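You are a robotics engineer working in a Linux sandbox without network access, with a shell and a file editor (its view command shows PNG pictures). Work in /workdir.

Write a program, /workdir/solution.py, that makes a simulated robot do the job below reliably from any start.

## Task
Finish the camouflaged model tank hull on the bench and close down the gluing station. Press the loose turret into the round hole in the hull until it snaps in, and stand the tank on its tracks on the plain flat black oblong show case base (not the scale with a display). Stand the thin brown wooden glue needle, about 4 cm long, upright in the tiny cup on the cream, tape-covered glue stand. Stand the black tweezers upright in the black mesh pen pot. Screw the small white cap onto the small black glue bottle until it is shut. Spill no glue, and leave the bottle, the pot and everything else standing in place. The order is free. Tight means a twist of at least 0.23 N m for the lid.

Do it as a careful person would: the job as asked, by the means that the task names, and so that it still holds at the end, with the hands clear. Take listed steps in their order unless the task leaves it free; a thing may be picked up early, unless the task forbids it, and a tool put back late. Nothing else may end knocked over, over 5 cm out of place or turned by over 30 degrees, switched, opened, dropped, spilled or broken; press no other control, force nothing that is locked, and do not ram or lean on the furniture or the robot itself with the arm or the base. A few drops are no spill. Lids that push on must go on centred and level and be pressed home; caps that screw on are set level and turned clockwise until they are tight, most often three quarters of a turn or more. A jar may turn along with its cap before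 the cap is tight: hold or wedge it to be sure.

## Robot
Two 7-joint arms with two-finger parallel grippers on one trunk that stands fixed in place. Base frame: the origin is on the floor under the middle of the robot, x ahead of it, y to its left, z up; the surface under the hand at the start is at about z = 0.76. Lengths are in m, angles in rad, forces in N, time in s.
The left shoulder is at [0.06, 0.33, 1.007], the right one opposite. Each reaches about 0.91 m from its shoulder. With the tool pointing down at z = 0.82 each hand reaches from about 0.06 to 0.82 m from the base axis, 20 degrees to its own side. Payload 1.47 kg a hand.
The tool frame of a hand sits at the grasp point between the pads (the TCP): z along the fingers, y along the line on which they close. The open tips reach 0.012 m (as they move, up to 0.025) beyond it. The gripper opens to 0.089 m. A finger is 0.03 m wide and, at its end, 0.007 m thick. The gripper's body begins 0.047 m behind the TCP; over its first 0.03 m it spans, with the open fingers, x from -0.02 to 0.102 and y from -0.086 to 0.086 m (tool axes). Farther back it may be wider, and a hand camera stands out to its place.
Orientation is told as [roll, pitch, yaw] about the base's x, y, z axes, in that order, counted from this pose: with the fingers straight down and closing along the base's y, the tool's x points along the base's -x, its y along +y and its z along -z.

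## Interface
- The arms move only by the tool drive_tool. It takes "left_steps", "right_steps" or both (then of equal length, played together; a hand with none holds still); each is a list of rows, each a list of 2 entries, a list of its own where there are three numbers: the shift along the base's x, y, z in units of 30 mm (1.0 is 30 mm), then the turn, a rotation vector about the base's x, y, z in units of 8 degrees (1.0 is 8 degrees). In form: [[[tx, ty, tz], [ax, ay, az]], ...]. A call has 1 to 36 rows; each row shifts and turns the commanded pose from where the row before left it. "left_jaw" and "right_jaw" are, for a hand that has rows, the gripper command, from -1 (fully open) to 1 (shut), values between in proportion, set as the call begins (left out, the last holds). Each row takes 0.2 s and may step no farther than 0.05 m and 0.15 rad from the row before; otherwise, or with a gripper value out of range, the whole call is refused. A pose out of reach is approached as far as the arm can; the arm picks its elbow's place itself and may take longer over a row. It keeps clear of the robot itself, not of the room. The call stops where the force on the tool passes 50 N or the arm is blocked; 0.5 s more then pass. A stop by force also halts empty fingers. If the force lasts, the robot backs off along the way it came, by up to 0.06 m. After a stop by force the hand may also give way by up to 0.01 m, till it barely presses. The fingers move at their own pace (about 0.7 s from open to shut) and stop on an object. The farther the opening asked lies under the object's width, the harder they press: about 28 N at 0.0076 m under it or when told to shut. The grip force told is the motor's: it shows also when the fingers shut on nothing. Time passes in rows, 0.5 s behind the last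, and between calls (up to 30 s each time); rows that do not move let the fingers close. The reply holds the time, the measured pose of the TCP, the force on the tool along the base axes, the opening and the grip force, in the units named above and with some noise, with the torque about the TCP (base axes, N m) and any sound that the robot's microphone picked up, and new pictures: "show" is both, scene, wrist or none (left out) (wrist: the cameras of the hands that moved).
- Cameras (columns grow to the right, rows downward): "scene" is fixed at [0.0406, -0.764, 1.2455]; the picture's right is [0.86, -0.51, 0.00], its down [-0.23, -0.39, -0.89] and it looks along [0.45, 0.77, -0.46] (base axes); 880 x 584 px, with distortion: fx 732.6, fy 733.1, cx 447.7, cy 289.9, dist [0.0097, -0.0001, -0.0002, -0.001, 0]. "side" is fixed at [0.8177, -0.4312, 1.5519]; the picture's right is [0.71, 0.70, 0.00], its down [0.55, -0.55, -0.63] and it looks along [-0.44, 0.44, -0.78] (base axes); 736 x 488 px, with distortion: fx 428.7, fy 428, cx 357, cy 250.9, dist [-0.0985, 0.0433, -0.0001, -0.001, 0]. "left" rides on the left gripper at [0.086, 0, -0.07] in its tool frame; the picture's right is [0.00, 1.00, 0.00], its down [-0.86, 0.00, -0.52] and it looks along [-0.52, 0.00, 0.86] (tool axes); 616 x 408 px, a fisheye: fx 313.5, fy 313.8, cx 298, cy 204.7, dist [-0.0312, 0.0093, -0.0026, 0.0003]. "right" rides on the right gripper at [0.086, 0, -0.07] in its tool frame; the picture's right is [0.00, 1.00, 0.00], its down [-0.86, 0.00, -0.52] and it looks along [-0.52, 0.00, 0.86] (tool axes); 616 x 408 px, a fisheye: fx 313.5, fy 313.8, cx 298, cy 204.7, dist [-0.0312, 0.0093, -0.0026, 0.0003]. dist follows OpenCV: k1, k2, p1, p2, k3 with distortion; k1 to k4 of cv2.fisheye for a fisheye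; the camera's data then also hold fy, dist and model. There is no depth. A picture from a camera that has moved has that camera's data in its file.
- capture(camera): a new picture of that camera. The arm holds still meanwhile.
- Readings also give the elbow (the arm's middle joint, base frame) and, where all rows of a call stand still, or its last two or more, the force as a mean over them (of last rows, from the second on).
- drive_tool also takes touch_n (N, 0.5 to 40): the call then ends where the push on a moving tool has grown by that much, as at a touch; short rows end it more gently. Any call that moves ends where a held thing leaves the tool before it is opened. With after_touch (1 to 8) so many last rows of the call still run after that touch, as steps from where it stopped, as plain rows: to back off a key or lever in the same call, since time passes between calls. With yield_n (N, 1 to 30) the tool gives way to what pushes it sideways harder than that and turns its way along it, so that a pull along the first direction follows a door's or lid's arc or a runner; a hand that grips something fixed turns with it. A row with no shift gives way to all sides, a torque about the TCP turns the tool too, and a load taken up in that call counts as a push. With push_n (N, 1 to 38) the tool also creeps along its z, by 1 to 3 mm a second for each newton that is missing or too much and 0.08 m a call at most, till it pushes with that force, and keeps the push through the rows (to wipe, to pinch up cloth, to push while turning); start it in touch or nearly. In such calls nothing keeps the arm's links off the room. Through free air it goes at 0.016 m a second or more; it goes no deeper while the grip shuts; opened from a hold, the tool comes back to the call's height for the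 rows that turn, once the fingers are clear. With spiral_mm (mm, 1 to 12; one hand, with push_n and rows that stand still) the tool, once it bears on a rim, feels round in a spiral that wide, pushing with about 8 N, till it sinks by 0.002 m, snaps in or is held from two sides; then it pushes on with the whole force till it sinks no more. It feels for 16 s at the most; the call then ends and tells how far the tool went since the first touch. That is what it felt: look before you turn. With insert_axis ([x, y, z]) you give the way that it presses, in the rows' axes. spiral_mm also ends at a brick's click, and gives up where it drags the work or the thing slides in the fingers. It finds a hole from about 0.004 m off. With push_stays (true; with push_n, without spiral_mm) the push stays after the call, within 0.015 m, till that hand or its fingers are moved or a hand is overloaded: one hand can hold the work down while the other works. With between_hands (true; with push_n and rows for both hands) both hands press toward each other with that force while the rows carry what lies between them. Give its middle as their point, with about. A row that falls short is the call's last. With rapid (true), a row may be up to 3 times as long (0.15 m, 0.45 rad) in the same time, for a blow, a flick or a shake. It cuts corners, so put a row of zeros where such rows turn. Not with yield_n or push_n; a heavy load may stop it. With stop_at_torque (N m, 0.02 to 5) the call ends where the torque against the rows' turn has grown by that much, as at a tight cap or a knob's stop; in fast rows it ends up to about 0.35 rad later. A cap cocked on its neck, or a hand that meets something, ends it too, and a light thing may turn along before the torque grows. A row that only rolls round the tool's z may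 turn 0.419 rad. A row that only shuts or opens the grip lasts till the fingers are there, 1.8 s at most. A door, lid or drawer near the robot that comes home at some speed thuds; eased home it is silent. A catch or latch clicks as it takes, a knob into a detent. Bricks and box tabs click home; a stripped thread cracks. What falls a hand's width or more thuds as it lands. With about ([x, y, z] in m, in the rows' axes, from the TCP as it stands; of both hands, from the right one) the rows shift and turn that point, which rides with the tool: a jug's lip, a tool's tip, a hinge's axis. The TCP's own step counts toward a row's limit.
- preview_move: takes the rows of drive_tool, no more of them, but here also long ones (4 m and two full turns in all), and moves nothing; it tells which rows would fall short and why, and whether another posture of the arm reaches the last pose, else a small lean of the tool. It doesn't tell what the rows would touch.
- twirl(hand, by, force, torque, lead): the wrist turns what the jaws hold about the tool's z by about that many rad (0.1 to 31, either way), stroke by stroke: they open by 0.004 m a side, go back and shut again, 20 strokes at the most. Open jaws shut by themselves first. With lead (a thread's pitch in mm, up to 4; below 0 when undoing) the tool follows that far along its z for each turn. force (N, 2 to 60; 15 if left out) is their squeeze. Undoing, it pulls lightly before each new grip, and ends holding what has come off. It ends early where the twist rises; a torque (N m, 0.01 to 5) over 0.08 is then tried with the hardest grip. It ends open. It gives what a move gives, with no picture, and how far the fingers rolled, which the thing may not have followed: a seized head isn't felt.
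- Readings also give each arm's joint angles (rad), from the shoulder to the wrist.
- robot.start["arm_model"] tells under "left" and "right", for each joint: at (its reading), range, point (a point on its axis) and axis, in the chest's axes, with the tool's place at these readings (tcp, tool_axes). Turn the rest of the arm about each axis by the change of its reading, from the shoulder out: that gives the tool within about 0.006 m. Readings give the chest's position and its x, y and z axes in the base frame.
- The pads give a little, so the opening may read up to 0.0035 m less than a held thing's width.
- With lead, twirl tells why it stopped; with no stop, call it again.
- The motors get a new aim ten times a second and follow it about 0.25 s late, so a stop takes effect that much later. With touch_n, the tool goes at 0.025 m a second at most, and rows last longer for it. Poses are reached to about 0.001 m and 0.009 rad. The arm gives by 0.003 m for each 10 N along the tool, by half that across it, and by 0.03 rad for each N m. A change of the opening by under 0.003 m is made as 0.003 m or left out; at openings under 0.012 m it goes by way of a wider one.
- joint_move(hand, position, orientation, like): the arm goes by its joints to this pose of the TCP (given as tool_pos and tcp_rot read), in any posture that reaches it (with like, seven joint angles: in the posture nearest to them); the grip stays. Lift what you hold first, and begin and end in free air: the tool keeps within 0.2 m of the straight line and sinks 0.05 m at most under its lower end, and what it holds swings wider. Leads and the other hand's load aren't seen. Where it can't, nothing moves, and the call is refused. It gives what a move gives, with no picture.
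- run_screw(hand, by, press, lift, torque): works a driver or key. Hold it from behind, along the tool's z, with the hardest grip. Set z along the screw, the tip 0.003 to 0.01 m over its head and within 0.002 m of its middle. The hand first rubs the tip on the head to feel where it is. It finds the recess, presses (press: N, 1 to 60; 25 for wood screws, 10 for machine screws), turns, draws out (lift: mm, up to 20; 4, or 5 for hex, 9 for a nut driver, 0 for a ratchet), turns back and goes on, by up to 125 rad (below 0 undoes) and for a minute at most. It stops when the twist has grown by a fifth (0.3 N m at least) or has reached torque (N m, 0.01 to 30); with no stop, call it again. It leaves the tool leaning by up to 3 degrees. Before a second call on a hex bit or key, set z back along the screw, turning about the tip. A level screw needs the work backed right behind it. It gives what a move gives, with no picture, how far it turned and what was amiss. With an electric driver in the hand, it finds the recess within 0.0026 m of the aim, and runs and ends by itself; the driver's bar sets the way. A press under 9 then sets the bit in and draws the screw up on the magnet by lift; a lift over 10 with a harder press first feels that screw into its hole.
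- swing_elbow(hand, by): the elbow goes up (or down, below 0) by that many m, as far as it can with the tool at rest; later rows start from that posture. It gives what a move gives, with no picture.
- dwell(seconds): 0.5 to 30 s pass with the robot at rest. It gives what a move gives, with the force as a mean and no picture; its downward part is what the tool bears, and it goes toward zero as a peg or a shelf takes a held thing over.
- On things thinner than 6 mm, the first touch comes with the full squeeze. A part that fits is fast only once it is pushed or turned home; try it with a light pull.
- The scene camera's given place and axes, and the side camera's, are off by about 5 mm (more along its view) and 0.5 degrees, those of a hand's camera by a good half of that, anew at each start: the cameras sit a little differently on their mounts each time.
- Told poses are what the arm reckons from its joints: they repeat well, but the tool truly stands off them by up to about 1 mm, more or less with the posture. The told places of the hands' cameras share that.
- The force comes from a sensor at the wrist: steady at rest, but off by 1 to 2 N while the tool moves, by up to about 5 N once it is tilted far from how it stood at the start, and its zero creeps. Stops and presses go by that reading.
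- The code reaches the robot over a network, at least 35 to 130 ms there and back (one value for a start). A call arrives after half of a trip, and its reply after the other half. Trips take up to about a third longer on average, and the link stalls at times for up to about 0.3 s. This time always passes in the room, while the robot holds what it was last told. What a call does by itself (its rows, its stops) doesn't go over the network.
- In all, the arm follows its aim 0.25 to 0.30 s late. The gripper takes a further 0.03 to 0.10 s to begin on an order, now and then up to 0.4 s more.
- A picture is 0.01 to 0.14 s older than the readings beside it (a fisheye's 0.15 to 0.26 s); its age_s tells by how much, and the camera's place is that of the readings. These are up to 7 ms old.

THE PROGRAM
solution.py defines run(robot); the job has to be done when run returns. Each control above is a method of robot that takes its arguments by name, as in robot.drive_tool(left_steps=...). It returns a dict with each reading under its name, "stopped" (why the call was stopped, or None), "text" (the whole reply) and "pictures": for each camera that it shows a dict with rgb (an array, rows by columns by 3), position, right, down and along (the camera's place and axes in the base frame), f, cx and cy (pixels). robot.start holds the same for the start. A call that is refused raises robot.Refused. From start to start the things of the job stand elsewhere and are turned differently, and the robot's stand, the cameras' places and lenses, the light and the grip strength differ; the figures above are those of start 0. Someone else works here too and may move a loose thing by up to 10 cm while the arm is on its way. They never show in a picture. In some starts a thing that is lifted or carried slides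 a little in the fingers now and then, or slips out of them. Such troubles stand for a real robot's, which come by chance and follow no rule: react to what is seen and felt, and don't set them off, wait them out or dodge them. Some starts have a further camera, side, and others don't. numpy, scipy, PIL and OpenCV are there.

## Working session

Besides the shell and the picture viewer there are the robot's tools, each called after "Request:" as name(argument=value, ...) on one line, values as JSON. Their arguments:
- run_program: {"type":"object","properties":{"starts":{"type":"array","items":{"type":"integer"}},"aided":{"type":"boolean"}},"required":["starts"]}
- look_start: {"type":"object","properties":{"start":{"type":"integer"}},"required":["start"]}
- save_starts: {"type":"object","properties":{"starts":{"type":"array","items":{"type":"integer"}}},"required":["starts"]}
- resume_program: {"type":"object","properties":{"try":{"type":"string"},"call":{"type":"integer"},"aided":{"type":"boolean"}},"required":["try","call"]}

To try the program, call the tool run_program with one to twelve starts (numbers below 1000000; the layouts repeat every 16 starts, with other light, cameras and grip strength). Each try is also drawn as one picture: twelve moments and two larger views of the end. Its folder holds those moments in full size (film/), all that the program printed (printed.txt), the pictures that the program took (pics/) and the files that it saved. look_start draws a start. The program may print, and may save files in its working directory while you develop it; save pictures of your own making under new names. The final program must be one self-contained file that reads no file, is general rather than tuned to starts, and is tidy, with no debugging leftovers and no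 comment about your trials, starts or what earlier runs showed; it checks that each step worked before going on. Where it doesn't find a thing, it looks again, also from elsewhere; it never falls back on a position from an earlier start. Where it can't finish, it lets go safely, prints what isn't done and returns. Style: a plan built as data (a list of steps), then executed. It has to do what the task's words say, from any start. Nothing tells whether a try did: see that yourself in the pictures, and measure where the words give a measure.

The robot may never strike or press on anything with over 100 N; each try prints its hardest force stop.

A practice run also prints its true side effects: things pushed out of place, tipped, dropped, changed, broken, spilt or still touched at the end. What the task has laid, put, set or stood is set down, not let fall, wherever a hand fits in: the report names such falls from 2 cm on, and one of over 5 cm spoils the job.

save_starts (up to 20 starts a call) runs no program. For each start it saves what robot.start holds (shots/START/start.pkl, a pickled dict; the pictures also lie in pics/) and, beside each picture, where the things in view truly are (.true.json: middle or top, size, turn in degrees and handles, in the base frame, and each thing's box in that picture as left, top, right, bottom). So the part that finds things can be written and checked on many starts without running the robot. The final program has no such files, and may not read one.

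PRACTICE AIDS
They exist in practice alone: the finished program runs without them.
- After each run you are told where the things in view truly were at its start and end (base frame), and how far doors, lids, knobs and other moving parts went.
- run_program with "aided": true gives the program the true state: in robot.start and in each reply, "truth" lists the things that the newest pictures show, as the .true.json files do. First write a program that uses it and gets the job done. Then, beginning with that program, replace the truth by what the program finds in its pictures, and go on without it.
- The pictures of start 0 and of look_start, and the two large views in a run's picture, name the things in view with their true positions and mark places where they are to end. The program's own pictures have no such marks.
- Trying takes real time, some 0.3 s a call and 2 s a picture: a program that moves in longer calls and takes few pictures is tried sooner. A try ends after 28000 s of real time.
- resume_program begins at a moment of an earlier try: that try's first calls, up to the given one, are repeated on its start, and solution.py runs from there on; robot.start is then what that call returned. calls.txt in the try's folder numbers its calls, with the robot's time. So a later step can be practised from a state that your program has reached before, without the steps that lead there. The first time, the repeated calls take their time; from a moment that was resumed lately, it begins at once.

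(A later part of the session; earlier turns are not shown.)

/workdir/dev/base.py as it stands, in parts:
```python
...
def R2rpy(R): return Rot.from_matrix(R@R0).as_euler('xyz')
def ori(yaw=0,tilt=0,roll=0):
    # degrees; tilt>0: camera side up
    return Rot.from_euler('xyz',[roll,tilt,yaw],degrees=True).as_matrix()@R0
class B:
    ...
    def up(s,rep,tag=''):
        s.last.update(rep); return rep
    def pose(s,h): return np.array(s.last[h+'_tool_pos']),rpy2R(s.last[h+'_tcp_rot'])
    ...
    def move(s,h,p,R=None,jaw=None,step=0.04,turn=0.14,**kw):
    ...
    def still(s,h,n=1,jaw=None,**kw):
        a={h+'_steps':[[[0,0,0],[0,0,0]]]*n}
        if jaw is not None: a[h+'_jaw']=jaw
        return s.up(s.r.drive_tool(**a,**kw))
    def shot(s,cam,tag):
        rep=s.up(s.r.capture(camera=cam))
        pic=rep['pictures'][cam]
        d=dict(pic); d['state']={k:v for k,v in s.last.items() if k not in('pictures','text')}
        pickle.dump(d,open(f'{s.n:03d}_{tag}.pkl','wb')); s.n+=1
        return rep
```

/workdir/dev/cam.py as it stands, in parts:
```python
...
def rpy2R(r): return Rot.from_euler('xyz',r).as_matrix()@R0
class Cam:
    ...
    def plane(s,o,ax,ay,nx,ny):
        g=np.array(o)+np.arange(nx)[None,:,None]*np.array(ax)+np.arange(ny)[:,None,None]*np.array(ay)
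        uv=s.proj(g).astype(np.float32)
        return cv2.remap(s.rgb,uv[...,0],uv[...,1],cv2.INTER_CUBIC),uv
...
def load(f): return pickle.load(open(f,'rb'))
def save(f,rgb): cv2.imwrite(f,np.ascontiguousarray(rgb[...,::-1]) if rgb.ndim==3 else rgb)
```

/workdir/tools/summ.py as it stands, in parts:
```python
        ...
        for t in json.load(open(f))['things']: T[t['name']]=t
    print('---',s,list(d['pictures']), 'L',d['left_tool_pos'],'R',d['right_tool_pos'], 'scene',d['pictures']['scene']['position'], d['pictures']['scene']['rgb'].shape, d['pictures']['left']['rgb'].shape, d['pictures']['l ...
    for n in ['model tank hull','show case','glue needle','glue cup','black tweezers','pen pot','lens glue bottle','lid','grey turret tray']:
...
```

View /workdir/view/a.png

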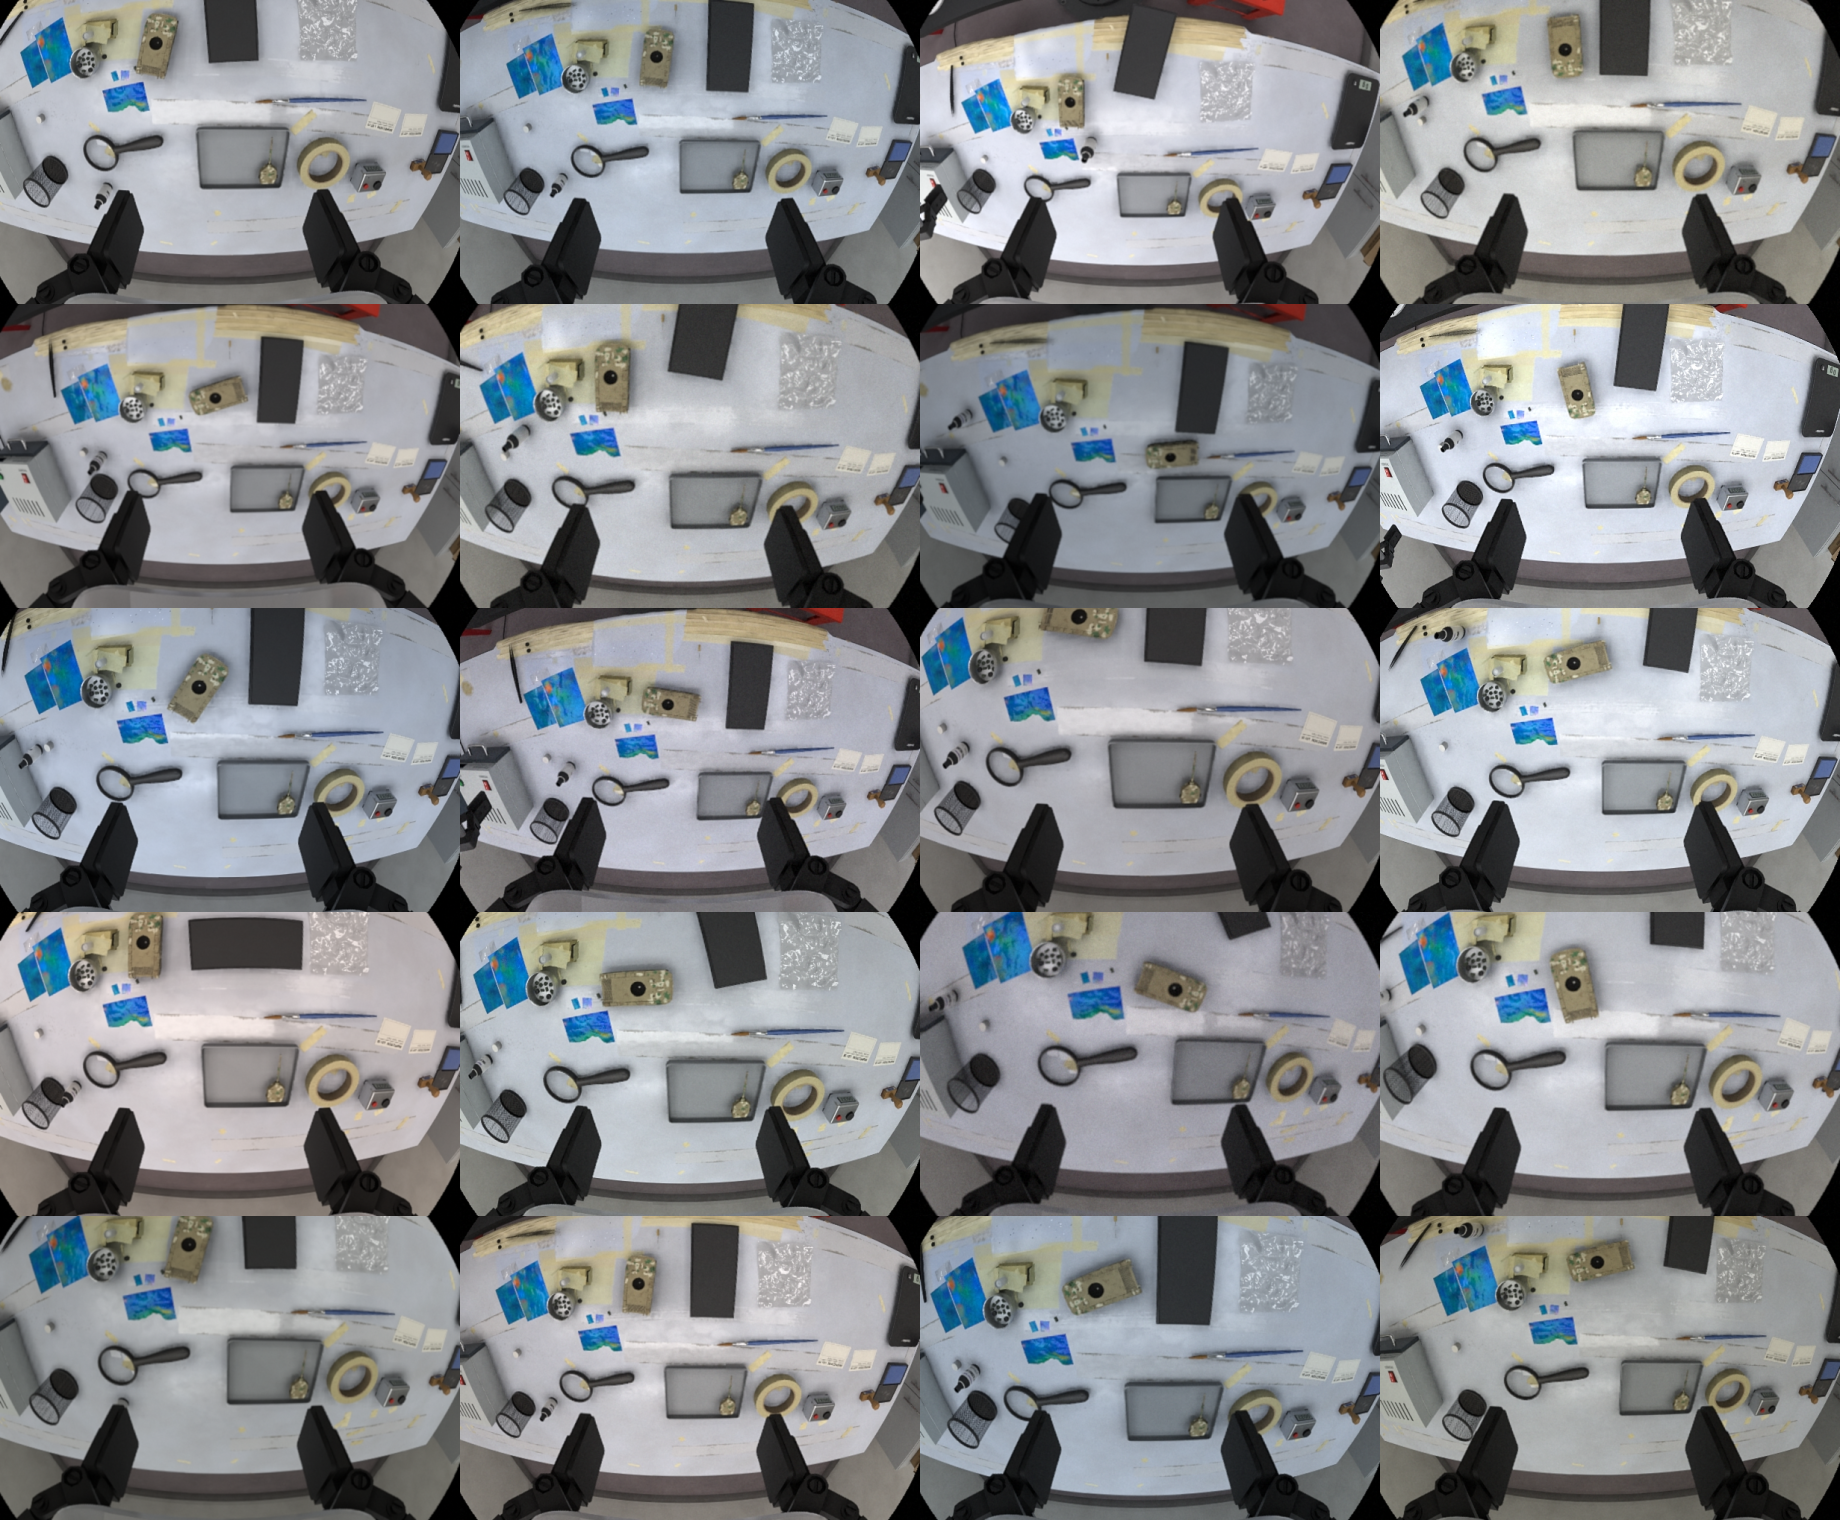

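```bash
cd /workdir; cat > dev/kin.py <<'E'
def about(axis,a):
    a=np.asarray(a,float); c,s=np.cos(a),np.sin(a); M=np.zeros(a.shape+(3,3))
    i,j=(axis+1)%3,(axis+2)%3
    M[...,axis,axis]=1; M[...,i,i]=c; M[...,j,j]=c; M[...,i,j]=-s; M[...,j,i]=s
    return M
class Kin:
    UP=np.array([0.0525,0,0.293]); FORE=np.array([-0.0775,0,0.3425]); HAND=np.array([-0.076,0,0.2468]); FLIP=np.diag([-1.,-1,1])
    def __init__(s,model,chest):
        s.S=np.array(model['point'][0])+chest; s.lim=np.array(model['range'])
        k=np.sign(model['axis'][0][2]); s.sign=np.array([k,1,k,1,k,1,k])
    def fk(s,q):
        q=np.asarray(q)*s.sign
        R3=about(2,q[...,0])@about(1,q[...,1])@about(2,q[...,2]); R4=R3@about(1,q[...,3])
        R6=R4@about(2,q[...,4])@about(1,q[...,5])
        E=s.S+R3@s.UP; W=E+R4@s.FORE
        return W+R6@s.HAND, R6@about(2,q[...,6])@s.FLIP, E, W, R4
    def ik(s,p,R,n=180):
        q7=np.linspace(*s.lim[6],n)
        R6=R@s.FLIP@about(2,-q7); D=p-R6@s.HAND-s.S; d=np.linalg.norm(D,axis=1); u=D/d[:,None]
        a,b=np.linalg.norm(s.UP),np.linalg.norm(s.FORE)
        with np.errstate(invalid='ignore',divide='ignore'):
            q4=np.arccos((d*d-a*a-b*b)/(2*a*b))+math.atan2(s.UP[0],s.UP[2])-math.atan2(s.FORE[0],s.FORE[2])
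            Ry=about(1,q4); u3=(s.UP+Ry@s.FORE)/d[:,None]; v3=np.cross([0,1,0],u3); a5=Ry[:,:,2]
            y6=R6[:,:,1]; uy=(u*y6).sum(1); e1=y6-uy[:,None]*u; m=np.linalg.norm(e1,axis=1); e1/=m[:,None]
            c=-(a5*u3).sum(1)*uy/((a5*v3).sum(1)*m); out=[]
            for side in (1,-1):
                v=c[:,None]*e1+side*np.sqrt(1-c*c)[:,None]*np.cross(u,e1)
                R3=np.stack([u,v,np.cross(u,v)],2)@np.stack([u3,v3,np.cross(u3,v3)],1)
                M=(R3@Ry).transpose(0,2,1)@R6
                q5=np.arctan2(-M[:,0,1],M[:,1,1]); q6=np.arctan2(-M[:,2,0],M[:,2,2])
                for k in (1,-1):
                    out.append(np.c_[np.arctan2(k*R3[:,1,2],k*R3[:,0,2]),k*np.arccos(np.clip(R3[:,2,2],-1,1)),np.arctan2(k*R3[:,2,1],-k*R3[:,2,0]),q4,q5,q6,q7])
            Q=np.vstack(out)*s.sign
            return Q[np.all((Q>s.lim[:,0])&(Q<s.lim[:,1]),1)]
    def margin(s,Q): return np.minimum(Q-s.lim[:,0],s.lim[:,1]-Q)
    def best(s,p,R,near=None):
        Q=s.ik(np.array(p,float),R)
        if not len(Q): return None
        _,_,E,W,_=s.fk(Q)
        cost=-3*E[:,2]+4*(np.clip(0.4-s.margin(Q),0,1)**2).sum(1)+0.05*Q[:,2]**2+0.02*Q[:,4]**2+np.clip(0.4-abs(Q[:,5]),0,1)
        if near is not None: cost+=0.02*((Q-near)**2).sum(1)
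        return Q[np.argmin(cost)]
def jmove(b,h,p,R):
    k=Kin(b.r.start['arm_model'][h],np.array([0,0,1.007]))
    q=k.best(p,R,np.array(b.last[h+'_joint angles']))
    try:
        rep=b.up(b.r.joint_move(hand=h,position=list(map(float,p)),orientation=list(map(float,R2rpy(R))),like=list(map(float,q))))
    except b.r.Refused as e:
        print('REFUSED',e,np.round(q,2)); return False
    pp,RR=b.pose(h)
    print('jmove',h,np.round(p,4),'err',np.round((pp-p)*1000,1),np.round(np.degrees(Rot.from_matrix(RR@R.T).as_rotvec()),2),'q',b.last[h+'_joint angles'],'like',np.round(q,2),'t',b.last['time_s'],rep['stopped'])
    return True
E
cat dev/base.py dev/kin.py > /tmp/k.py; cat >> /tmp/k.py <<'E'
st=pickle.load(open('shots/0/start.pkl','rb'))
np.set_printoptions(suppress=True,precision=2,linewidth=150)
for h in('left','right'):
    k=Kin(st['arm_model'][h],np.array([0,0,1.007]))
    p,R,E,W,_=k.fk(st[h+'_joint angles']); print(p,st[h+'_tool_pos'],E,R2rpy(R))
    t=time.time(); Q=k.ik(p,R); print(len(Q),time.time()-t,abs(k.fk(Q)[0]-p).max(),abs(k.fk(Q)[1]-R).max(),k.best(p,R),st[h+'_joint angles'])
k=Kin(st['arm_model']['left'],np.array([0,0,1.007]))
for yaw in range(-180,180,30): print(yaw,k.best([0.45,0.0,0.92],ori(yaw)))
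for yaw in (-90,-60):
  for roll in (0,90,-90,180):
    R=ori(yaw,-90)@about(2,np.radians(roll)); print(yaw,roll,R[:,2],k.best([0.42,0.0,0.92],R))
E
python3 /tmp/k.py
```

```text
[0.43 0.18 1.07] [0.4278, 0.1764, 1.07] [0.07 0.41 1.29] [ 0.  0. -0.]
193 0.0011341571807861328 4.440892098500626e-16 1.2563192673675783e-15 [ 0.7  -0.28 -0.26  2.03 -0.08  1.39 -2.68] [1.279, -0.386, -0.726, 2.019, -0.257, 1.424, -2.513]
[ 0.39 -0.24  1.09] [0.3956, -0.2405, 1.0853] [ 0.03 -0.46  1.28] [-0.  0.  0.]
258 0.000705718994140625 4.440892098500626e-16 1.1668183780288999e-15 [ 0.82 -0.5  -0.42  2.12 -0.2   1.48 -2.68] [1.119, -0.583, -0.621, 2.114, -0.326, 1.524, -2.545]
-180 [ 0.72  0.18 -0.02  1.96  0.    1.    0.7 ]
-150 [ 0.79  0.18 -0.09  1.96  0.02  1.    1.21]
-120 [ 0.65  0.18  0.05  1.96 -0.01  1.    1.76]
-90 [ 0.72  0.18 -0.02  1.96  0.01  1.    2.27]
-60 [ 1.17  0.21 -0.5   1.96  0.12  1.01  2.71]
-30 [-0.27  0.35  1.07  1.95 -0.35  1.05 -2.71]
0 [ 0.71  0.18 -0.    1.96  0.    1.   -2.44]
30 [ 0.78  0.18 -0.08  1.96  0.02  1.   -1.93]
60 [ 0.64  0.18  0.06  1.96 -0.01  1.   -1.38]
90 [ 0.71  0.18 -0.01  1.96  0.    1.   -0.87]
120 [ 0.78  0.18 -0.09  1.96  0.02  1.   -0.36]
150 [ 0.65  0.18  0.06  1.96 -0.01  1.    0.19]
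-90 0 [ 0. -1. -0.] [0.11 0.29 0.14 2.44 1.78 1.44 0.39]
-90 90 [ 0. -1. -0.] [ 0.13  0.29  0.12  2.44  1.78  1.44 -1.18]
-90 -90 [ 0. -1. -0.] [0.09 0.29 0.16 2.44 1.78 1.43 1.96]
-90 180 [ 0. -1. -0.] [ 0.15  0.29  0.1   2.44  1.79  1.45 -2.75]
-60 0 [ 0.5  -0.87 -0.  ] [ 0.78  0.08 -0.27  2.75  2.58  1.31  0.19]
-60 90 [ 0.5  -0.87 -0.  ] [ 0.18  0.08  0.31  2.74  2.56  1.28 -1.42]
-60 -90 [ 0.5  -0.87 -0.  ] [ 0.76  0.08 -0.26  2.75  2.58  1.31  1.76]
-60 180 [ 0.5  -0.87 -0.  ] [ 1.88  0.31 -1.32  2.77  2.69  1.44 -2.75]
```

```bash
cd /workdir; cat > dev/e3.py <<'E'
def run(robot):
    b=B(robot)
    def look(h,pt,dist,yaw=0,tilt=0,roll=0):
        R=ori(yaw,tilt,roll)
        along=R@np.array([-0.516,0,0.857]); cam=np.array(pt)-dist*along
        p=cam-R@np.array([0.086,0,-0.07])
        return p,R
    jmove(b,'right',[0.35,-0.35,1.1],ori(90))
    for roll in (90,0):
        R=ori(-90,-90)@about(2,np.radians(roll))
        jmove(b,'left',[0.5,-0.05,0.93],R)
        jmove(b,'right',*look('right',[0.5,0.05,0.93],0.36,90,31))
        for j in (-1,0,1):
            b.still('left',5,jaw=j); b.shot('right',f'g{roll}_{j}')
        b.move('right',*look('right',[0.5,-0.05,0.93],0.19,90,31))
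        for j in (0.6,-1):
            b.still('left',5,jaw=j); b.shot('right',f'n{roll}_{j}')
        b.shot('scene','sc')
        b.move('right',[0.35,-0.35,1.1],ori(90))
E
cat dev/base.py dev/kin.py dev/e3.py > solution.py
```

```text
(no output)
```

Request:
run_program(starts=[0], aided=true)

```text
start 0: the program crashed; ended at 9 s after 2 calls; force stops 0; side effects: none; picture: runs/005_start0/film.png
truly, at the start (base frame, m): model tank hull middle [0.368, 0.074, 0.771], turned -106.0 degrees; case top [0.316, 0.19, 0.772], turned -86.0 degrees; glue needle middle [0.273, 0.125, 0.762], turned -90.0 degrees; glue cup top [0.331, -0.041, 0.779], turned -90.0 degrees; black tweezers middle [0.264, -0.289, 0.764], turned -65.0 degrees; pen pot top [0.62, -0.237, 0.764], turned 113.0 degrees; lens glue bottle middle [0.664, -0.089, 0.796], turned 116.0 degrees; curing box power switch middle [0.495, -0.365, 0.866], turned to 8.0 degrees (shut 8.0, open -8.0); show case middle [0.316, 0.19, 0.766], turned -86.0 degrees; lid middle [0.48, -0.22, 0.768], turned -90.0 degrees; used foil sheet middle [0.36, -0.212, 0.76], its own corners [[0.309, -0.193, 0.76], [0.323, -0.251, 0.76], [0.41, -0.231, 0.76], [0.397, -0.172, 0.76]], 100% lying open; holographic foil sheet middle [0.345, -0.141, 0.76], its own corners [[0.282, -0.115, 0.76], [0.299, -0.192, 0.765], [0.408, -0.168, 0.76], [0.391, -0.09, 0.76]], 100% lying open; clear backing film middle [0.288, -0.196, 0.76], its own corners [[0.271, -0.174, 0.76], [0.284, -0.223, 0.76], [0.305, -0.217, 0.76], [0.292, -0.169, 0.76]], 100% lying open; dusting brush middle [0.462, 0.345, 0.765], turned -86.0 degrees; curing box start button middle [0.495, -0.49, 0.867], slid to -0.0 (shut 0.0,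 open 0.004); grey turret tray middle [0.585, 0.215, 0.768], turned -90.0 degrees
truly, at the end (base frame, m): model tank hull middle [0.368, 0.074, 0.771], turned -106.0 degrees; case top [0.316, 0.19, 0.772], turned -86.0 degrees; glue needle middle [0.273, 0.125, 0.762], turned -90.0 degrees; glue cup top [0.331, -0.041, 0.779], turned -90.0 degrees; black tweezers middle [0.264, -0.289, 0.764], turned -65.0 degrees; pen pot top [0.62, -0.237, 0.764], turned 113.0 degrees; lens glue bottle middle [0.664, -0.089, 0.796], turned 116.0 degrees; magnifying glass middle [0.56, -0.025, 0.769], turned -78.0 degrees; foil offcut middle [0.458, 0.001, 0.76], its own corners [[0.43, 0.041, 0.76], [0.439, -0.043, 0.76], [0.483, -0.039, 0.76], [0.485, 0.047, 0.76]], 100% lying open; foil snippet middle [0.415, -0.012, 0.76], its own corners [[0.405, -0.008, 0.76], [0.407, -0.02, 0.76], [0.425, -0.016, 0.76], [0.423, -0.004, 0.76]], 100% lying open; model road wheel middle [0.396, -0.058, 0.766], turned 87.0 degrees; foil snippet middle [0.416, 0.008, 0.76], its own corners [[0.408, 0.017, 0.76], [0.406, 0.001, 0.76], [0.424, -0.001, 0.76], [0.426, 0.015, 0.76]], 100% lying open; model stowage box middle [0.383, -0.06, 0.766], turned 5.0 degrees; model road wheel middle [0.384, -0.08, 0.766], turned 83.0 degrees; small parts tin middle [0.38, -0.066, 0.769], turned -90.0 degrees; model hatch middle [0.377, -0.051, 0.765], turned 40.0 degrees
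truly, parts that move: curing box power switch turns from 8 (shut) to -8 (open) degrees: 8 at the start, 8 to 8 on the way, 8 at the end; curing box start button slides from 0 (shut) to 4 (open) mm: -0 at the start, -0 to -0 on the way, -0 at the end; black tweezers leaf turns from 0 (shut) to 2 (open) degrees: -0 at the start, -0 to -0 on the way, -0 at the end
jmove right [ 0.35 -0.35  1.1 ] err [-0.3  0.1 -0.8] [ 0.11 -0.11 -0.1 ] q [-0.136, -0.63, 0.044, 2.218, 0.028, 1.552, 1.471] like [-0.11 -0.63  0.03  2.21  0.01  1.55  1.48] t 5.3 None
jmove left [ 0.5  -0.05  0.93] err [0.2 0.1 0. ] [-0.01 -0.23 -0.09] q [0.337, 0.461, -0.019, 2.128, 1.848, 1.412, -1.042] like [ 0.32  0.46  0.    2.13  1.84  1.4  -1.04] t 8.5 None
Traceback (most recent call last):
  File "solution.py", line 105, in run
    jmove(b,'right',*look('right',[0.5,0.05,0.93],0.36,90,31))
    ~~~~~^^^^^^^^^^^^^^^^^^^^^^^^^^^^^^^^^^^^^^^^^^^^^^^^^^^^^
  File "solution.py", line 88, in jmove
    rep=b.up(b.r.joint_move(hand=h,position=list(map(float,p)),orientation=list(map(float,R2rpy(R))),like=list(map(float,q))))
                                                                                                               ~~~^^^^^^^^^
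TypeError: 'NoneType' object is not iterable
```

```bash
cd /workdir; cat dev/base.py dev/kin.py > /tmp/k.py; cat >> /tmp/k.py <<'E'
st=pickle.load(open('shots/0/start.pkl','rb'))
np.set_printoptions(suppress=True,precision=2,linewidth=150)
def look(h,pt,dist,yaw=0,tilt=0,roll=0):
    R=ori(yaw,tilt,roll)
    along=R@np.array([-0.516,0,0.857]); cam=np.array(pt)-dist*along
    p=cam-R@np.array([0.086,0,-0.07])
    return p,R
k=Kin(st['arm_model']['right'],np.array([0,0,1.007]))
for yaw in range(-180,180,30): print(yaw,k.best(*look('r',[0.45,0.0,0.9],0.34,yaw,31)),k.best(*look('r',[0.45,-0.1,0.9],0.19,yaw,31)))
E
python3 /tmp/k.py; sed -i 's/\[0.5,-0.05,0.93\]/[0.45,-0.1,0.9]/g; s/\[0.5,0.05,0.93\],0.36,90,31/[0.45,0.0,0.9],0.34,-90,31/; s/0.19,90,31/0.19,-90,31/; s/ori(90)/ori(-90)/g' dev/e3.py; cat dev/base.py dev/kin.py dev/e3.py > solution.py
```

```text
-180 [ 0.92 -0.25  0.01  1.98 -0.47  1.12  1.07] [ 0.67 -0.44  0.02  2.57 -0.55  0.66  1.07]
-150 [ 0.71 -0.4   0.05  2.16 -0.13  0.86  0.29] [ 0.53 -0.53  0.01  2.7  -0.01  0.44  0.02]
-120 [ 0.65 -0.37 -0.05  2.12  0.26  0.91 -0.56] [ 0.41 -0.45 -0.03  2.58  0.53  0.64 -1.04]
-90 [ 0.57 -0.18 -0.13  1.89  0.49  1.23 -1.25] [ 0.35 -0.22 -0.12  2.32  0.6   1.   -1.66]
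-60 [ 0.39  0.12 -0.02  1.5   0.54  1.61 -1.72] [-0.13  0.05  0.34  1.98  0.51  1.33 -2.06]
-30 [ 0.32  0.51  0.15  0.92  0.41  2.   -2.03] [ 0.25  0.29  0.02  1.63  0.37  1.61 -2.41]
0 None [ 0.19  0.5   0.27  1.34  0.11  1.81 -2.68]
30 None [-0.09  0.83  1.11  1.17 -0.52  2.04 -2.75]
60 None [ 0.9   0.5  -0.32  1.33 -0.08  1.82  2.68]
90 None [ 0.87  0.3  -0.09  1.62 -0.35  1.61  2.41]
120 [ 1.03  0.36 -0.02  1.14 -0.49  1.87  1.96] [ 0.57  0.06  0.3   1.97 -0.54  1.36  2.1 ]
150 [ 1.52  0.02 -0.5   1.64 -0.53  1.48  1.59] [ 0.82 -0.21  0.02  2.3  -0.62  1.03  1.69]
```

Request:
run_program(starts=[0], aided=true)

```text
start 0: the program ran to its end; ended at 41 s after 31 calls; force stops 0; side effects: none; picture: runs/006_start0/film.png
truly, at the start (base frame, m): model tank hull middle [0.368, 0.074, 0.771], turned -106.0 degrees; case top [0.316, 0.19, 0.772], turned -86.0 degrees; glue needle middle [0.273, 0.125, 0.762], turned -90.0 degrees; glue cup top [0.331, -0.041, 0.779], turned -90.0 degrees; black tweezers middle [0.264, -0.289, 0.764], turned -65.0 degrees; pen pot top [0.62, -0.237, 0.764], turned 113.0 degrees; lens glue bottle middle [0.664, -0.089, 0.796], turned 116.0 degrees; curing box power switch middle [0.495, -0.365, 0.866], turned to 8.0 degrees (shut 8.0, open -8.0); show case middle [0.316, 0.19, 0.766], turned -86.0 degrees; lid middle [0.48, -0.22, 0.768], turned -90.0 degrees; used foil sheet middle [0.36, -0.212, 0.76], its own corners [[0.309, -0.193, 0.76], [0.323, -0.251, 0.76], [0.41, -0.231, 0.76], [0.397, -0.172, 0.76]], 100% lying open; holographic foil sheet middle [0.345, -0.141, 0.76], its own corners [[0.282, -0.115, 0.76], [0.299, -0.192, 0.765], [0.408, -0.168, 0.76], [0.391, -0.09, 0.76]], 100%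 lying open; clear backing film middle [0.288, -0.196, 0.76], its own corners [[0.271, -0.174, 0.76], [0.284, -0.223, 0.76], [0.305, -0.217, 0.76], [0.292, -0.169, 0.76]], 100% lying open; dusting brush middle [0.462, 0.345, 0.765], turned -86.0 degrees; curing box start button middle [0.495, -0.49, 0.867], slid to -0.0 (shut 0.0, open 0.004); grey turret tray middle [0.585, 0.215, 0.768], turned -90.0 degrees
truly, at the end (base frame, m): model tank hull middle [0.368, 0.074, 0.771], turned -106.0 degrees; case top [0.316, 0.19, 0.772], turned -86.0 degrees; glue needle middle [0.273, 0.125, 0.762], turned -90.0 degrees; glue cup top [0.331, -0.041, 0.779], turned -90.0 degrees; black tweezers middle [0.264, -0.289, 0.764], turned -65.0 degrees; pen pot top [0.62, -0.237, 0.764], turned 113.0 degrees; lens glue bottle middle [0.664, -0.089, 0.796], turned 116.0 degrees; model stowage box middle [0.396, -0.074, 0.766], turned 75.0 degrees; model road wheel middle [0.396, -0.058, 0.766], turned 87.0 degrees; model road wheel middle [0.384, -0.08, 0.766], turned 83.0 degrees; model stowage box middle [0.384, -0.069, 0.766], turned 85.0 degrees; model stowage box middle [0.377, -0.085, 0.766], turned -79.0 degrees; small parts tin middle [0.38, -0.066, 0.769], turned -90.0 degrees; model stowage box middle [0.383, -0.06, 0.766], turned 5.0 degrees; model hatch middle [0.388, -0.052, 0.765], turned -83.0 degrees; model hatch middle [0.375, -0.071, 0.765], turned -7.0 degrees
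truly, parts that move: curing box power switch turns from 8 (shut) to -8 (open) degrees: 8 at the start, 8 to 8 on the way, 8 at the end; curing box start button slides from 0 (shut) to 4 (open) mm: -0 at the start, -0 to -0 on the way, -0 at the end; black tweezers leaf turns from 0 (shut) to 2 (open) degrees: -0 at the start, -0 to -0 on the way, -0 at the end
jmove right [ 0.35 -0.35  1.1 ] err [-0.7  0.  -0.1] [-0.11  0.   -0.07] q [0.129, -0.637, -0.131, 2.215, -0.08, 1.559, -1.545] like [ 0.12 -0.63 -0.12  2.21 -0.07  1.56 -1.55] t 2.0 None
jmove left [ 0.45 -0.1   0.9 ] err [ 0.3  0.2 -0.6] [-0.18 -0.    0.09] q [0.541, 0.485, -0.075, 2.203, 2.019, 1.4, -1.148] like [ 0.56  0.48 -0.09  2.2   2.02  1.4  -1.14] t 5.4 None
jmove right [ 0.45   -0.0374  1.1358] err [ 0.2 -0.9 -0. ] [-0.12 -0.25 -0.04] q [0.323, -0.182, 0.096, 1.885, 0.536, 1.243, -1.279] like [ 0.3  -0.18  0.11  1.88  0.54  1.25 -1.28] t 7.7 None
move right [ 0.45   -0.1375  0.9858] err [-0.1  1.3  0.1] [ 0.23  0.15 -0.04] q [0.26, -0.218, -0.031, 2.311, 0.627, 1.016, -1.67] t 16.1
move right [ 0.35 -0.35  1.1 ] err [ 0.1 -0.5  0.5] [ 0.    0.   -0.24] q [0.019, -0.627, -0.059, 2.211, -0.035, 1.555, -1.595] t 22.7
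solution.py:104: UserWarning: Gimbal lock detected. Setting third angle to zero since it is not possible to uniquely determine all angles.
  jmove(b,'left',[0.45,-0.1,0.9],R)
jmove left [ 0.45 -0.1   0.9 ] err [ 0.   0.6 -0.5] [0.01 0.01 0.21] q [0.34, 0.487, 0.14, 2.199, 1.969, 1.318, 0.391] like [0.32 0.49 0.16 2.2  1.96 1.31 0.39] t 25.3 None
jmove right [ 0.45   -0.0374  1.1358] err [0.3 0.6 0.1] [-0.    0.15 -0.1 ] q [0.283, -0.176, 0.133, 1.878, 0.546, 1.251, -1.279] like [ 0.3  -0.18  0.11  1.88  0.54  1.25 -1.28] t 26.9 None
move right [ 0.45   -0.1375  0.9858] err [-0.4 -0.5  0. ] [0.11 0.   0.1 ] q [0.22, -0.222, 0.003, 2.313, 0.634, 1.019, -1.681] t 34.6
move right [ 0.35 -0.35  1.1 ] err [-0.8 -0.3 -0.1] [ 0.29 -0.   -0.07] q [0.016, -0.628, -0.061, 2.215, -0.031, 1.555, -1.6] t 41.0
```

```bash
cd /workdir; cat > tools/grip.py <<'E'
import sys,glob; sys.path.insert(0,'dev')
from cam import *
dl=np.load('view/calR.npy')
def view(f,axis,zr,xr,res,off=0):
    d=load(f); c=Cam(d,dl); s=d['state']; p=np.array(s['left_tool_pos']); R=rpy2R(s['left_tcp_rot'])
    nx=int((zr[1]-zr[0])/res); ny=int((xr[1]-xr[0])/res)
    im,_=c.plane(p+R[:,2]*zr[0]+R[:,axis]*xr[0]+[0,0,off],R[:,2]*res,R[:,axis]*res,nx,ny)
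    im=(255*(im/255.)**0.6).astype(np.uint8)
    st=0.02 if res>0.0002 else 0.005
    for z in np.arange(np.ceil(zr[0]/st)*st,zr[1],st):
        u=int(round((z-zr[0])/res)); im[::4,min(u,nx-1)]=(255,0,0); cv2.putText(im,f'{z*1000:.0f}',(u,12),0,0.4,(255,255,0))
    for x in np.arange(np.ceil(xr[0]/st)*st,xr[1],st):
        v=int(round((x-xr[0])/res)); im[min(v,ny-1),::4]=(255,0,0); cv2.putText(im,f'{x*1000:.0f}',(0,v),0,0.4,(255,255,0))
    return im
F=sorted(glob.glob('runs/006_start0/*.pkl')); print(F)
save('view/a.png',np.vstack([np.hstack([view(F[0],0,(-.32,.04),(-.09,.12),.0004),view(F[6],1,(-.32,.04),(-.105,.105),.0004)[:524]][:2]) if 0 else np.hstack([view(F[0],0,(-.32,.04),(-.12,.12),.0004),view(F[6],1,(-.32,.04),(-.12,.12),.0004)]),
   np.hstack([view(F[7],1,(-.32,.04),(-.12,.12),.0004),view(F[8],1,(-.32,.04),(-.12,.12),.0004)])]))
save('view/b.png',np.vstack([np.hstack([view(F[3],0,(-.07,.035),(-.05,.05),.00012,0.012),view(F[9],1,(-.07,.035),(-.05,.05),.00012,0.015)]),np.hstack([view(F[4],0,(-.07,.035),(-.05,.05),.00012,0.048),view(F[10],1,(-.07,.035),(0,.1),.00012,0.015)])]))
E
python3 tools/grip.py
```

```text
['runs/006_start0/000_g90_-1.pkl', 'runs/006_start0/001_g90_0.pkl', 'runs/006_start0/002_g90_1.pkl', 'runs/006_start0/003_n90_0.6.pkl', 'runs/006_start0/004_n90_-1.pkl', 'runs/006_start0/005_sc.pkl', 'runs/006_start0/006_g0_-1.pkl', 'runs/006_start0/007_g0_0.pkl', 'runs/006_start0/008_g0_1.pkl', 'runs/006_start0/009_n0_0.6.pkl', 'runs/006_start0/010_n0_-1.pkl', 'runs/006_start0/011_sc.pkl']
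```

View /workdir/view/a.png

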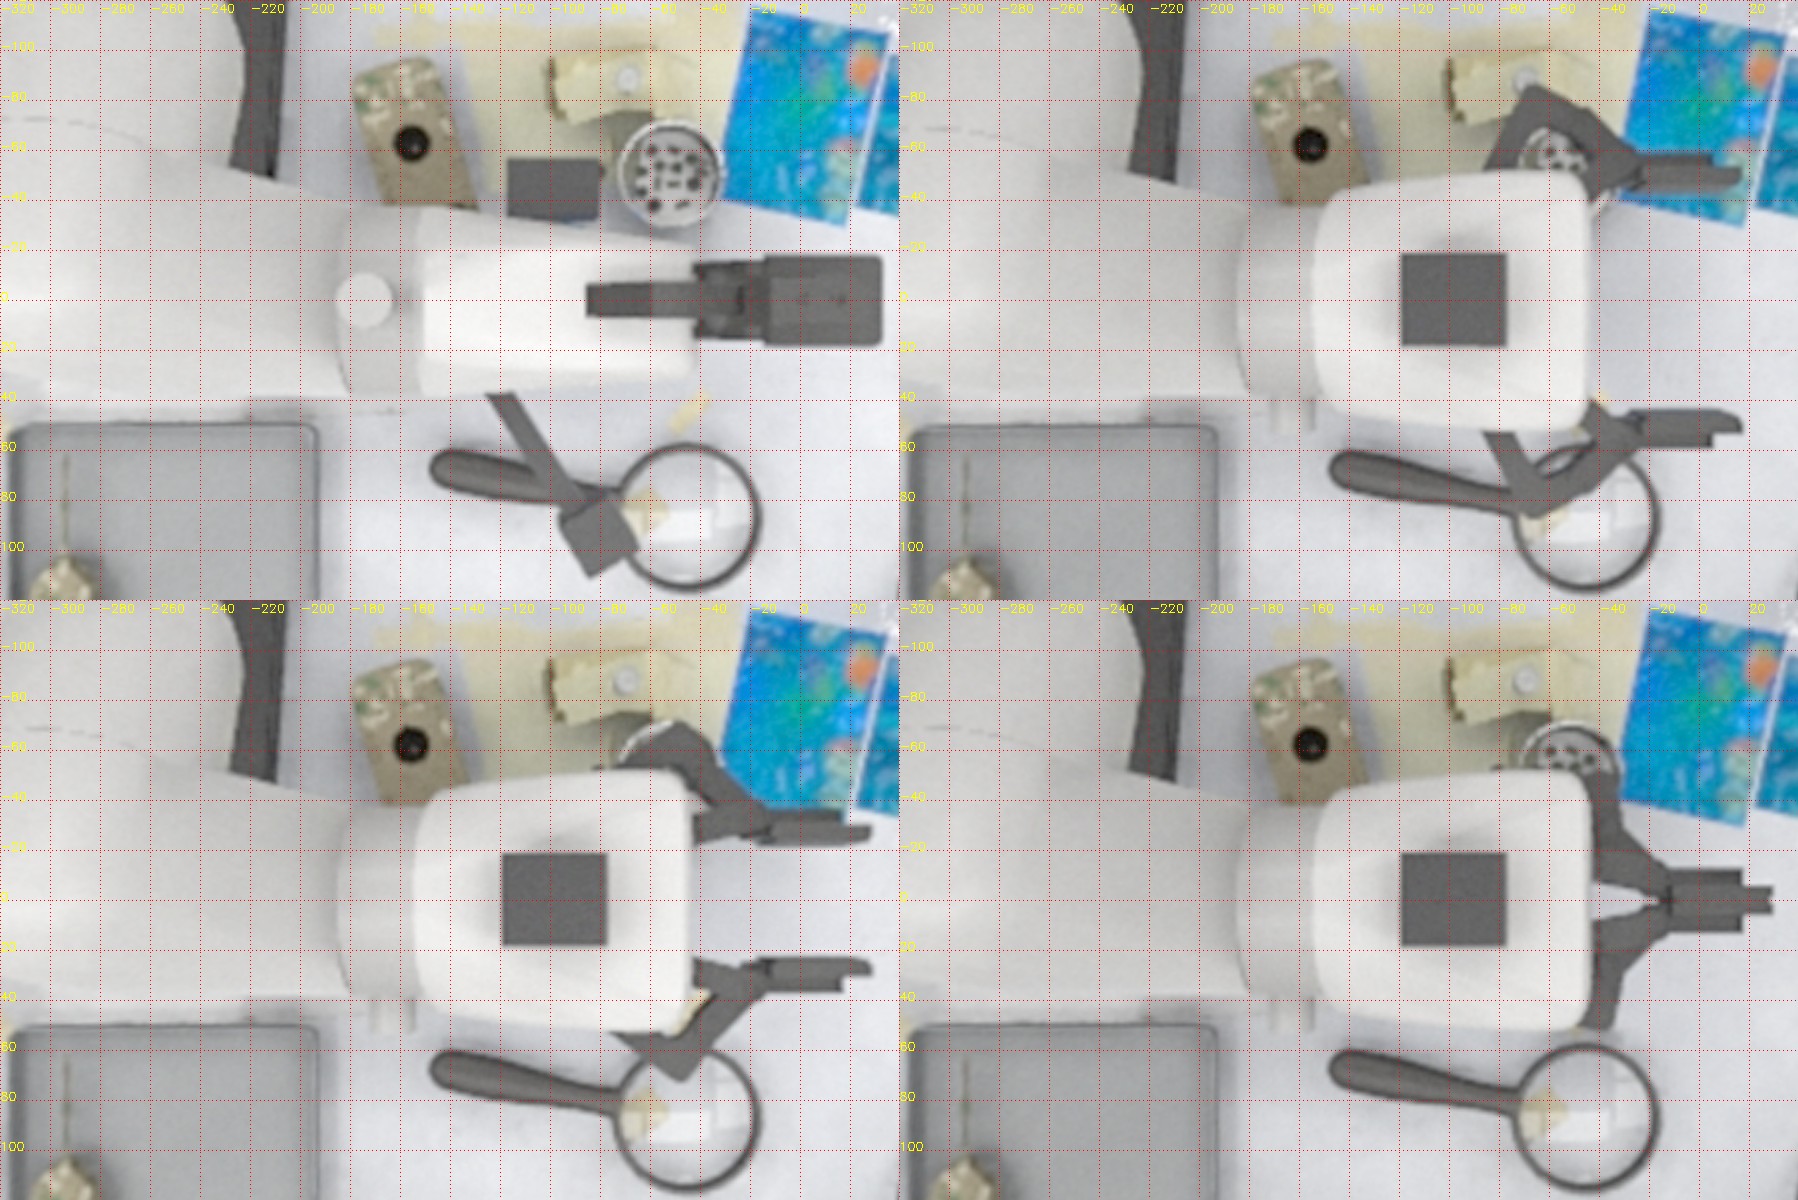

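View /workdir/view/b.png

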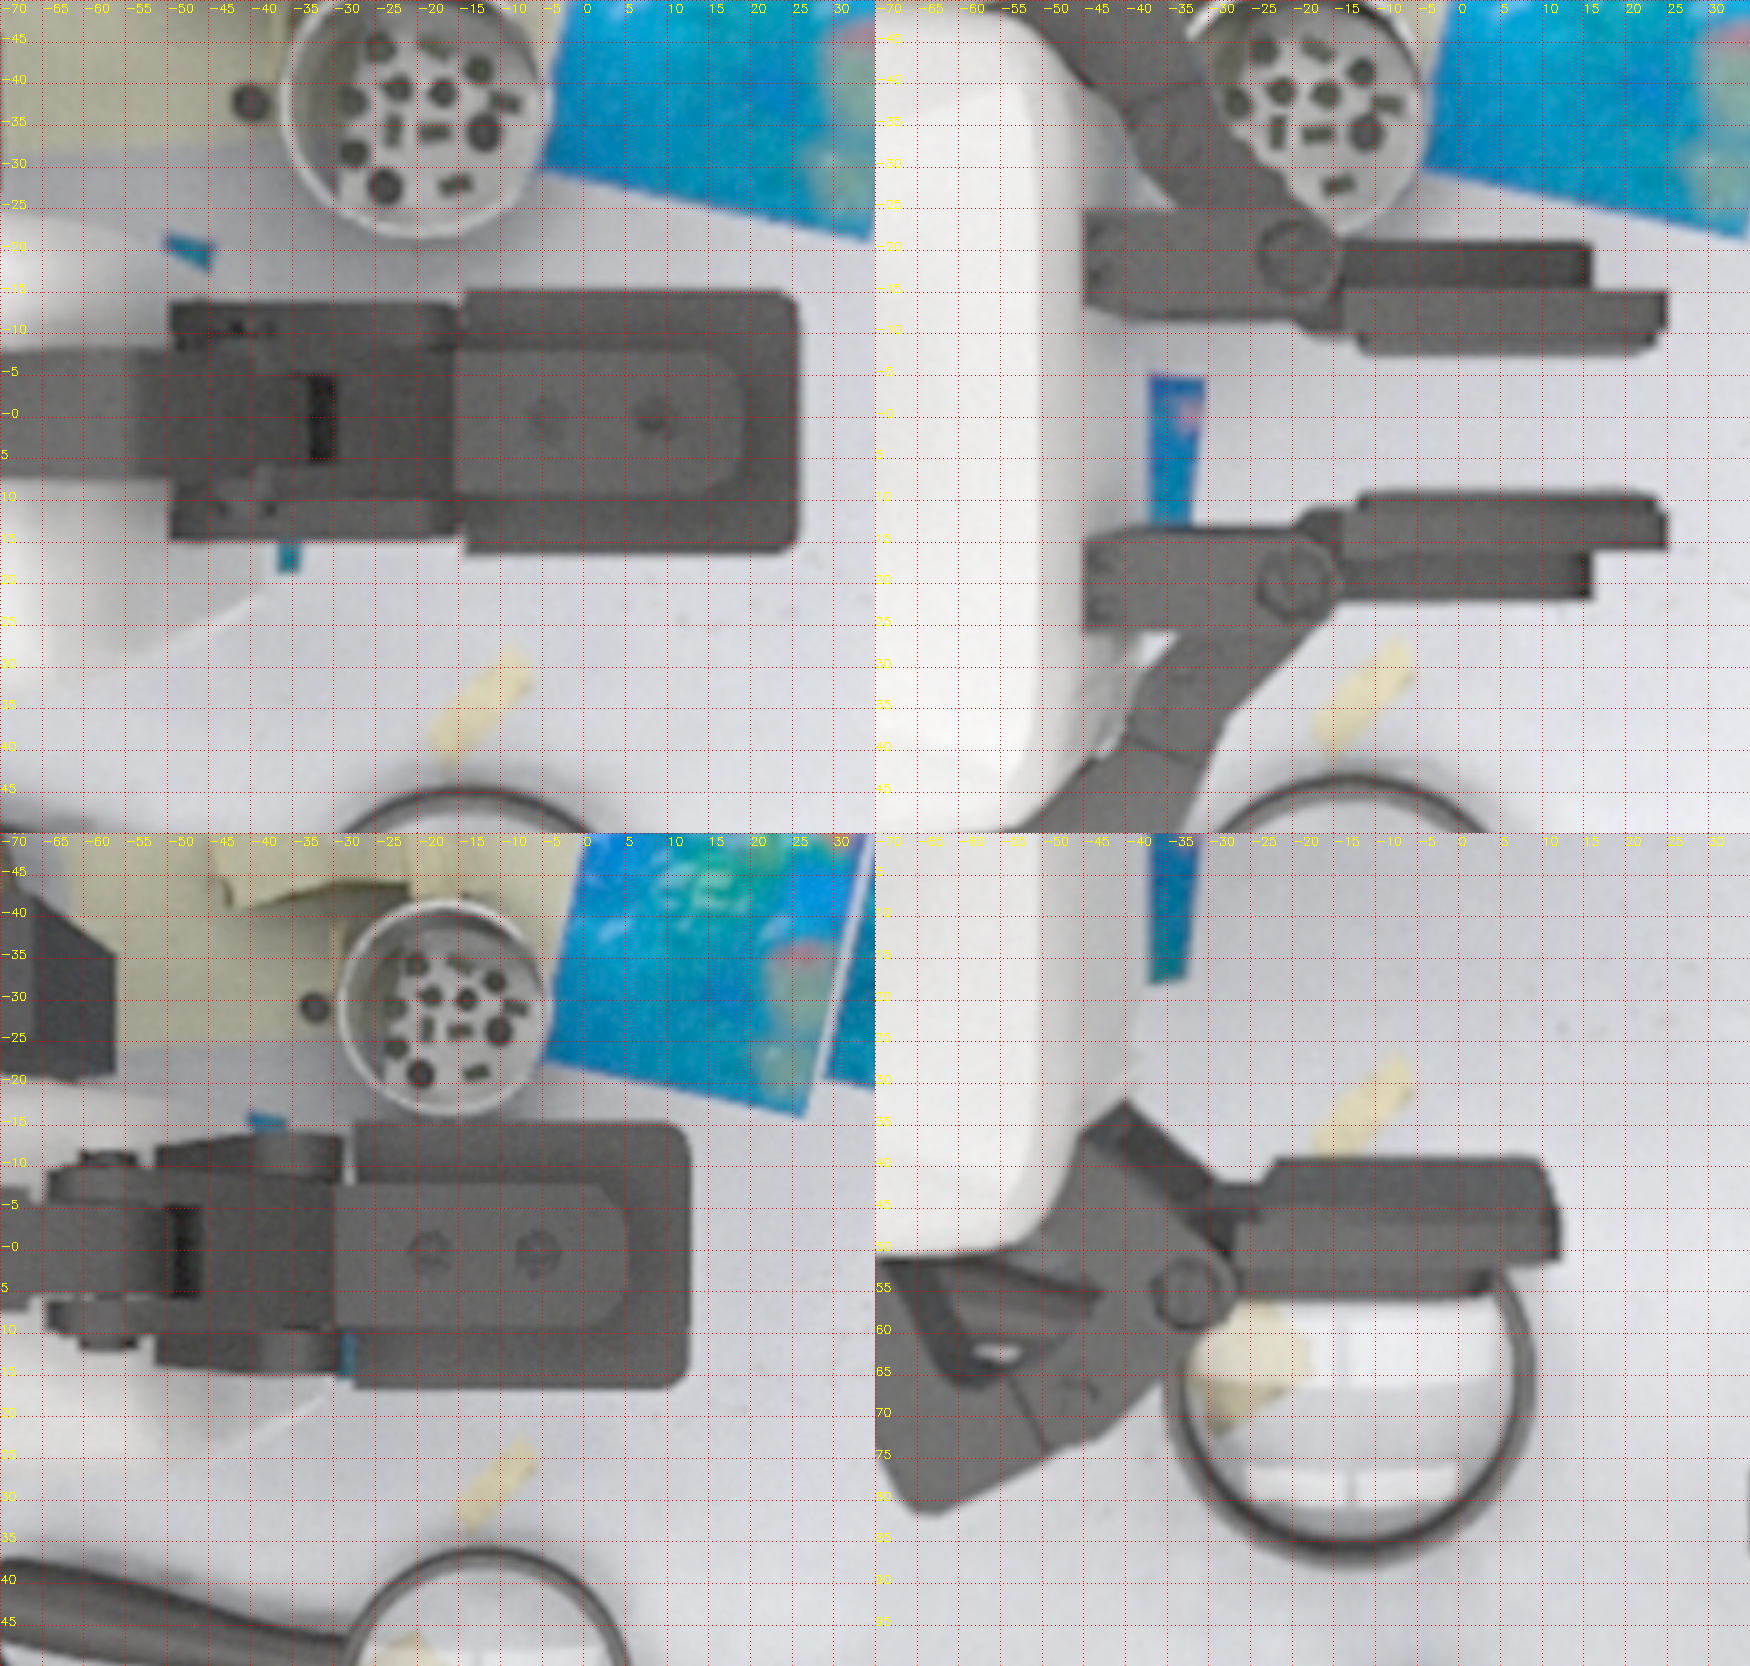

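```bash
cd /workdir; cat >> dev/kin.py <<'E'
def jaw(w): return float(np.clip(1-2*w/0.0888,-1,1))
def truth(b,name,key='centre'):
    for t in b.last['truth']:
        if t['name']==name and key in t: return t
def tell(b,h,tag,rep):
    print(tag,'|',rep['stopped'],'|',rep[h+'_tool_pos'],rep[h+'_tcp_rot'],'F',rep[h+'_wrist_force'],rep.get(h+'_mean force'),'M',rep[h+'_moment'],'gap',rep[h+'_finger_gap'],rep[h+'_gripper_force'],'t',rep['time_s'],{k:v for k,v in rep.items() if not k.startswith(('left','right','chest')) and k not in('stopped','time_s','text','pictures','truth')})
Z=[0,0,0]
E
cat > dev/e4.py <<'E'
def run(robot):
    b=B(robot); h='right'
    L=np.array(truth(b,'lid')['centre']); Bo=np.array(truth(b,'lens glue bottle')['centre'])
    jmove(b,'left',[0.35,0.4,1.05],ori(0))
    jmove(b,h,[L[0],L[1],0.95],ori(-10))
    b.move(h,[L[0],L[1],0.82],ori(-10),jaw=jaw(0.035))
    b.move(h,[L[0],L[1],0.789],ori(-10),step=0.01); b.still(h,2); b.shot(h,'pre')
    tell(b,h,'grip',b.still(h,5,jaw=1))
    b.move(h,[L[0],L[1],0.92],ori(-10)); b.still(h,2); b.shot(h,'held')
    b.move(h,[Bo[0],Bo[1],0.92],ori(-10))
    b.move(h,[Bo[0],Bo[1],0.872],ori(-10),step=0.01); b.still(h,2);b.move(h,[Bo[0],Bo[1],0.872],ori(-10)); b.still(h,2); b.shot(h,'above');b.shot('side','above')
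    rep=b.up(robot.drive_tool(right_steps=[[[0,0,-0.001/0.03],Z]]*30,touch_n=3)); tell(b,h,'touch',rep)
    b.shot(h,'on')
    for i in range(10):
        rep=b.up(robot.drive_tool(right_steps=[[Z,[0,0,-0.75]]]*5,push_n=5,stop_at_torque=0.2)); tell(b,h,f'turn{i}',rep)
        b.shot(h,'turn'); print('    ',truth(b,'lid'),truth(b,'lens glue bottle'))
        if rep['stopped']: break
    print(rep['text'])
E
cat dev/base.py dev/kin.py dev/e4.py > solution.py
```

```text
(no output)
```

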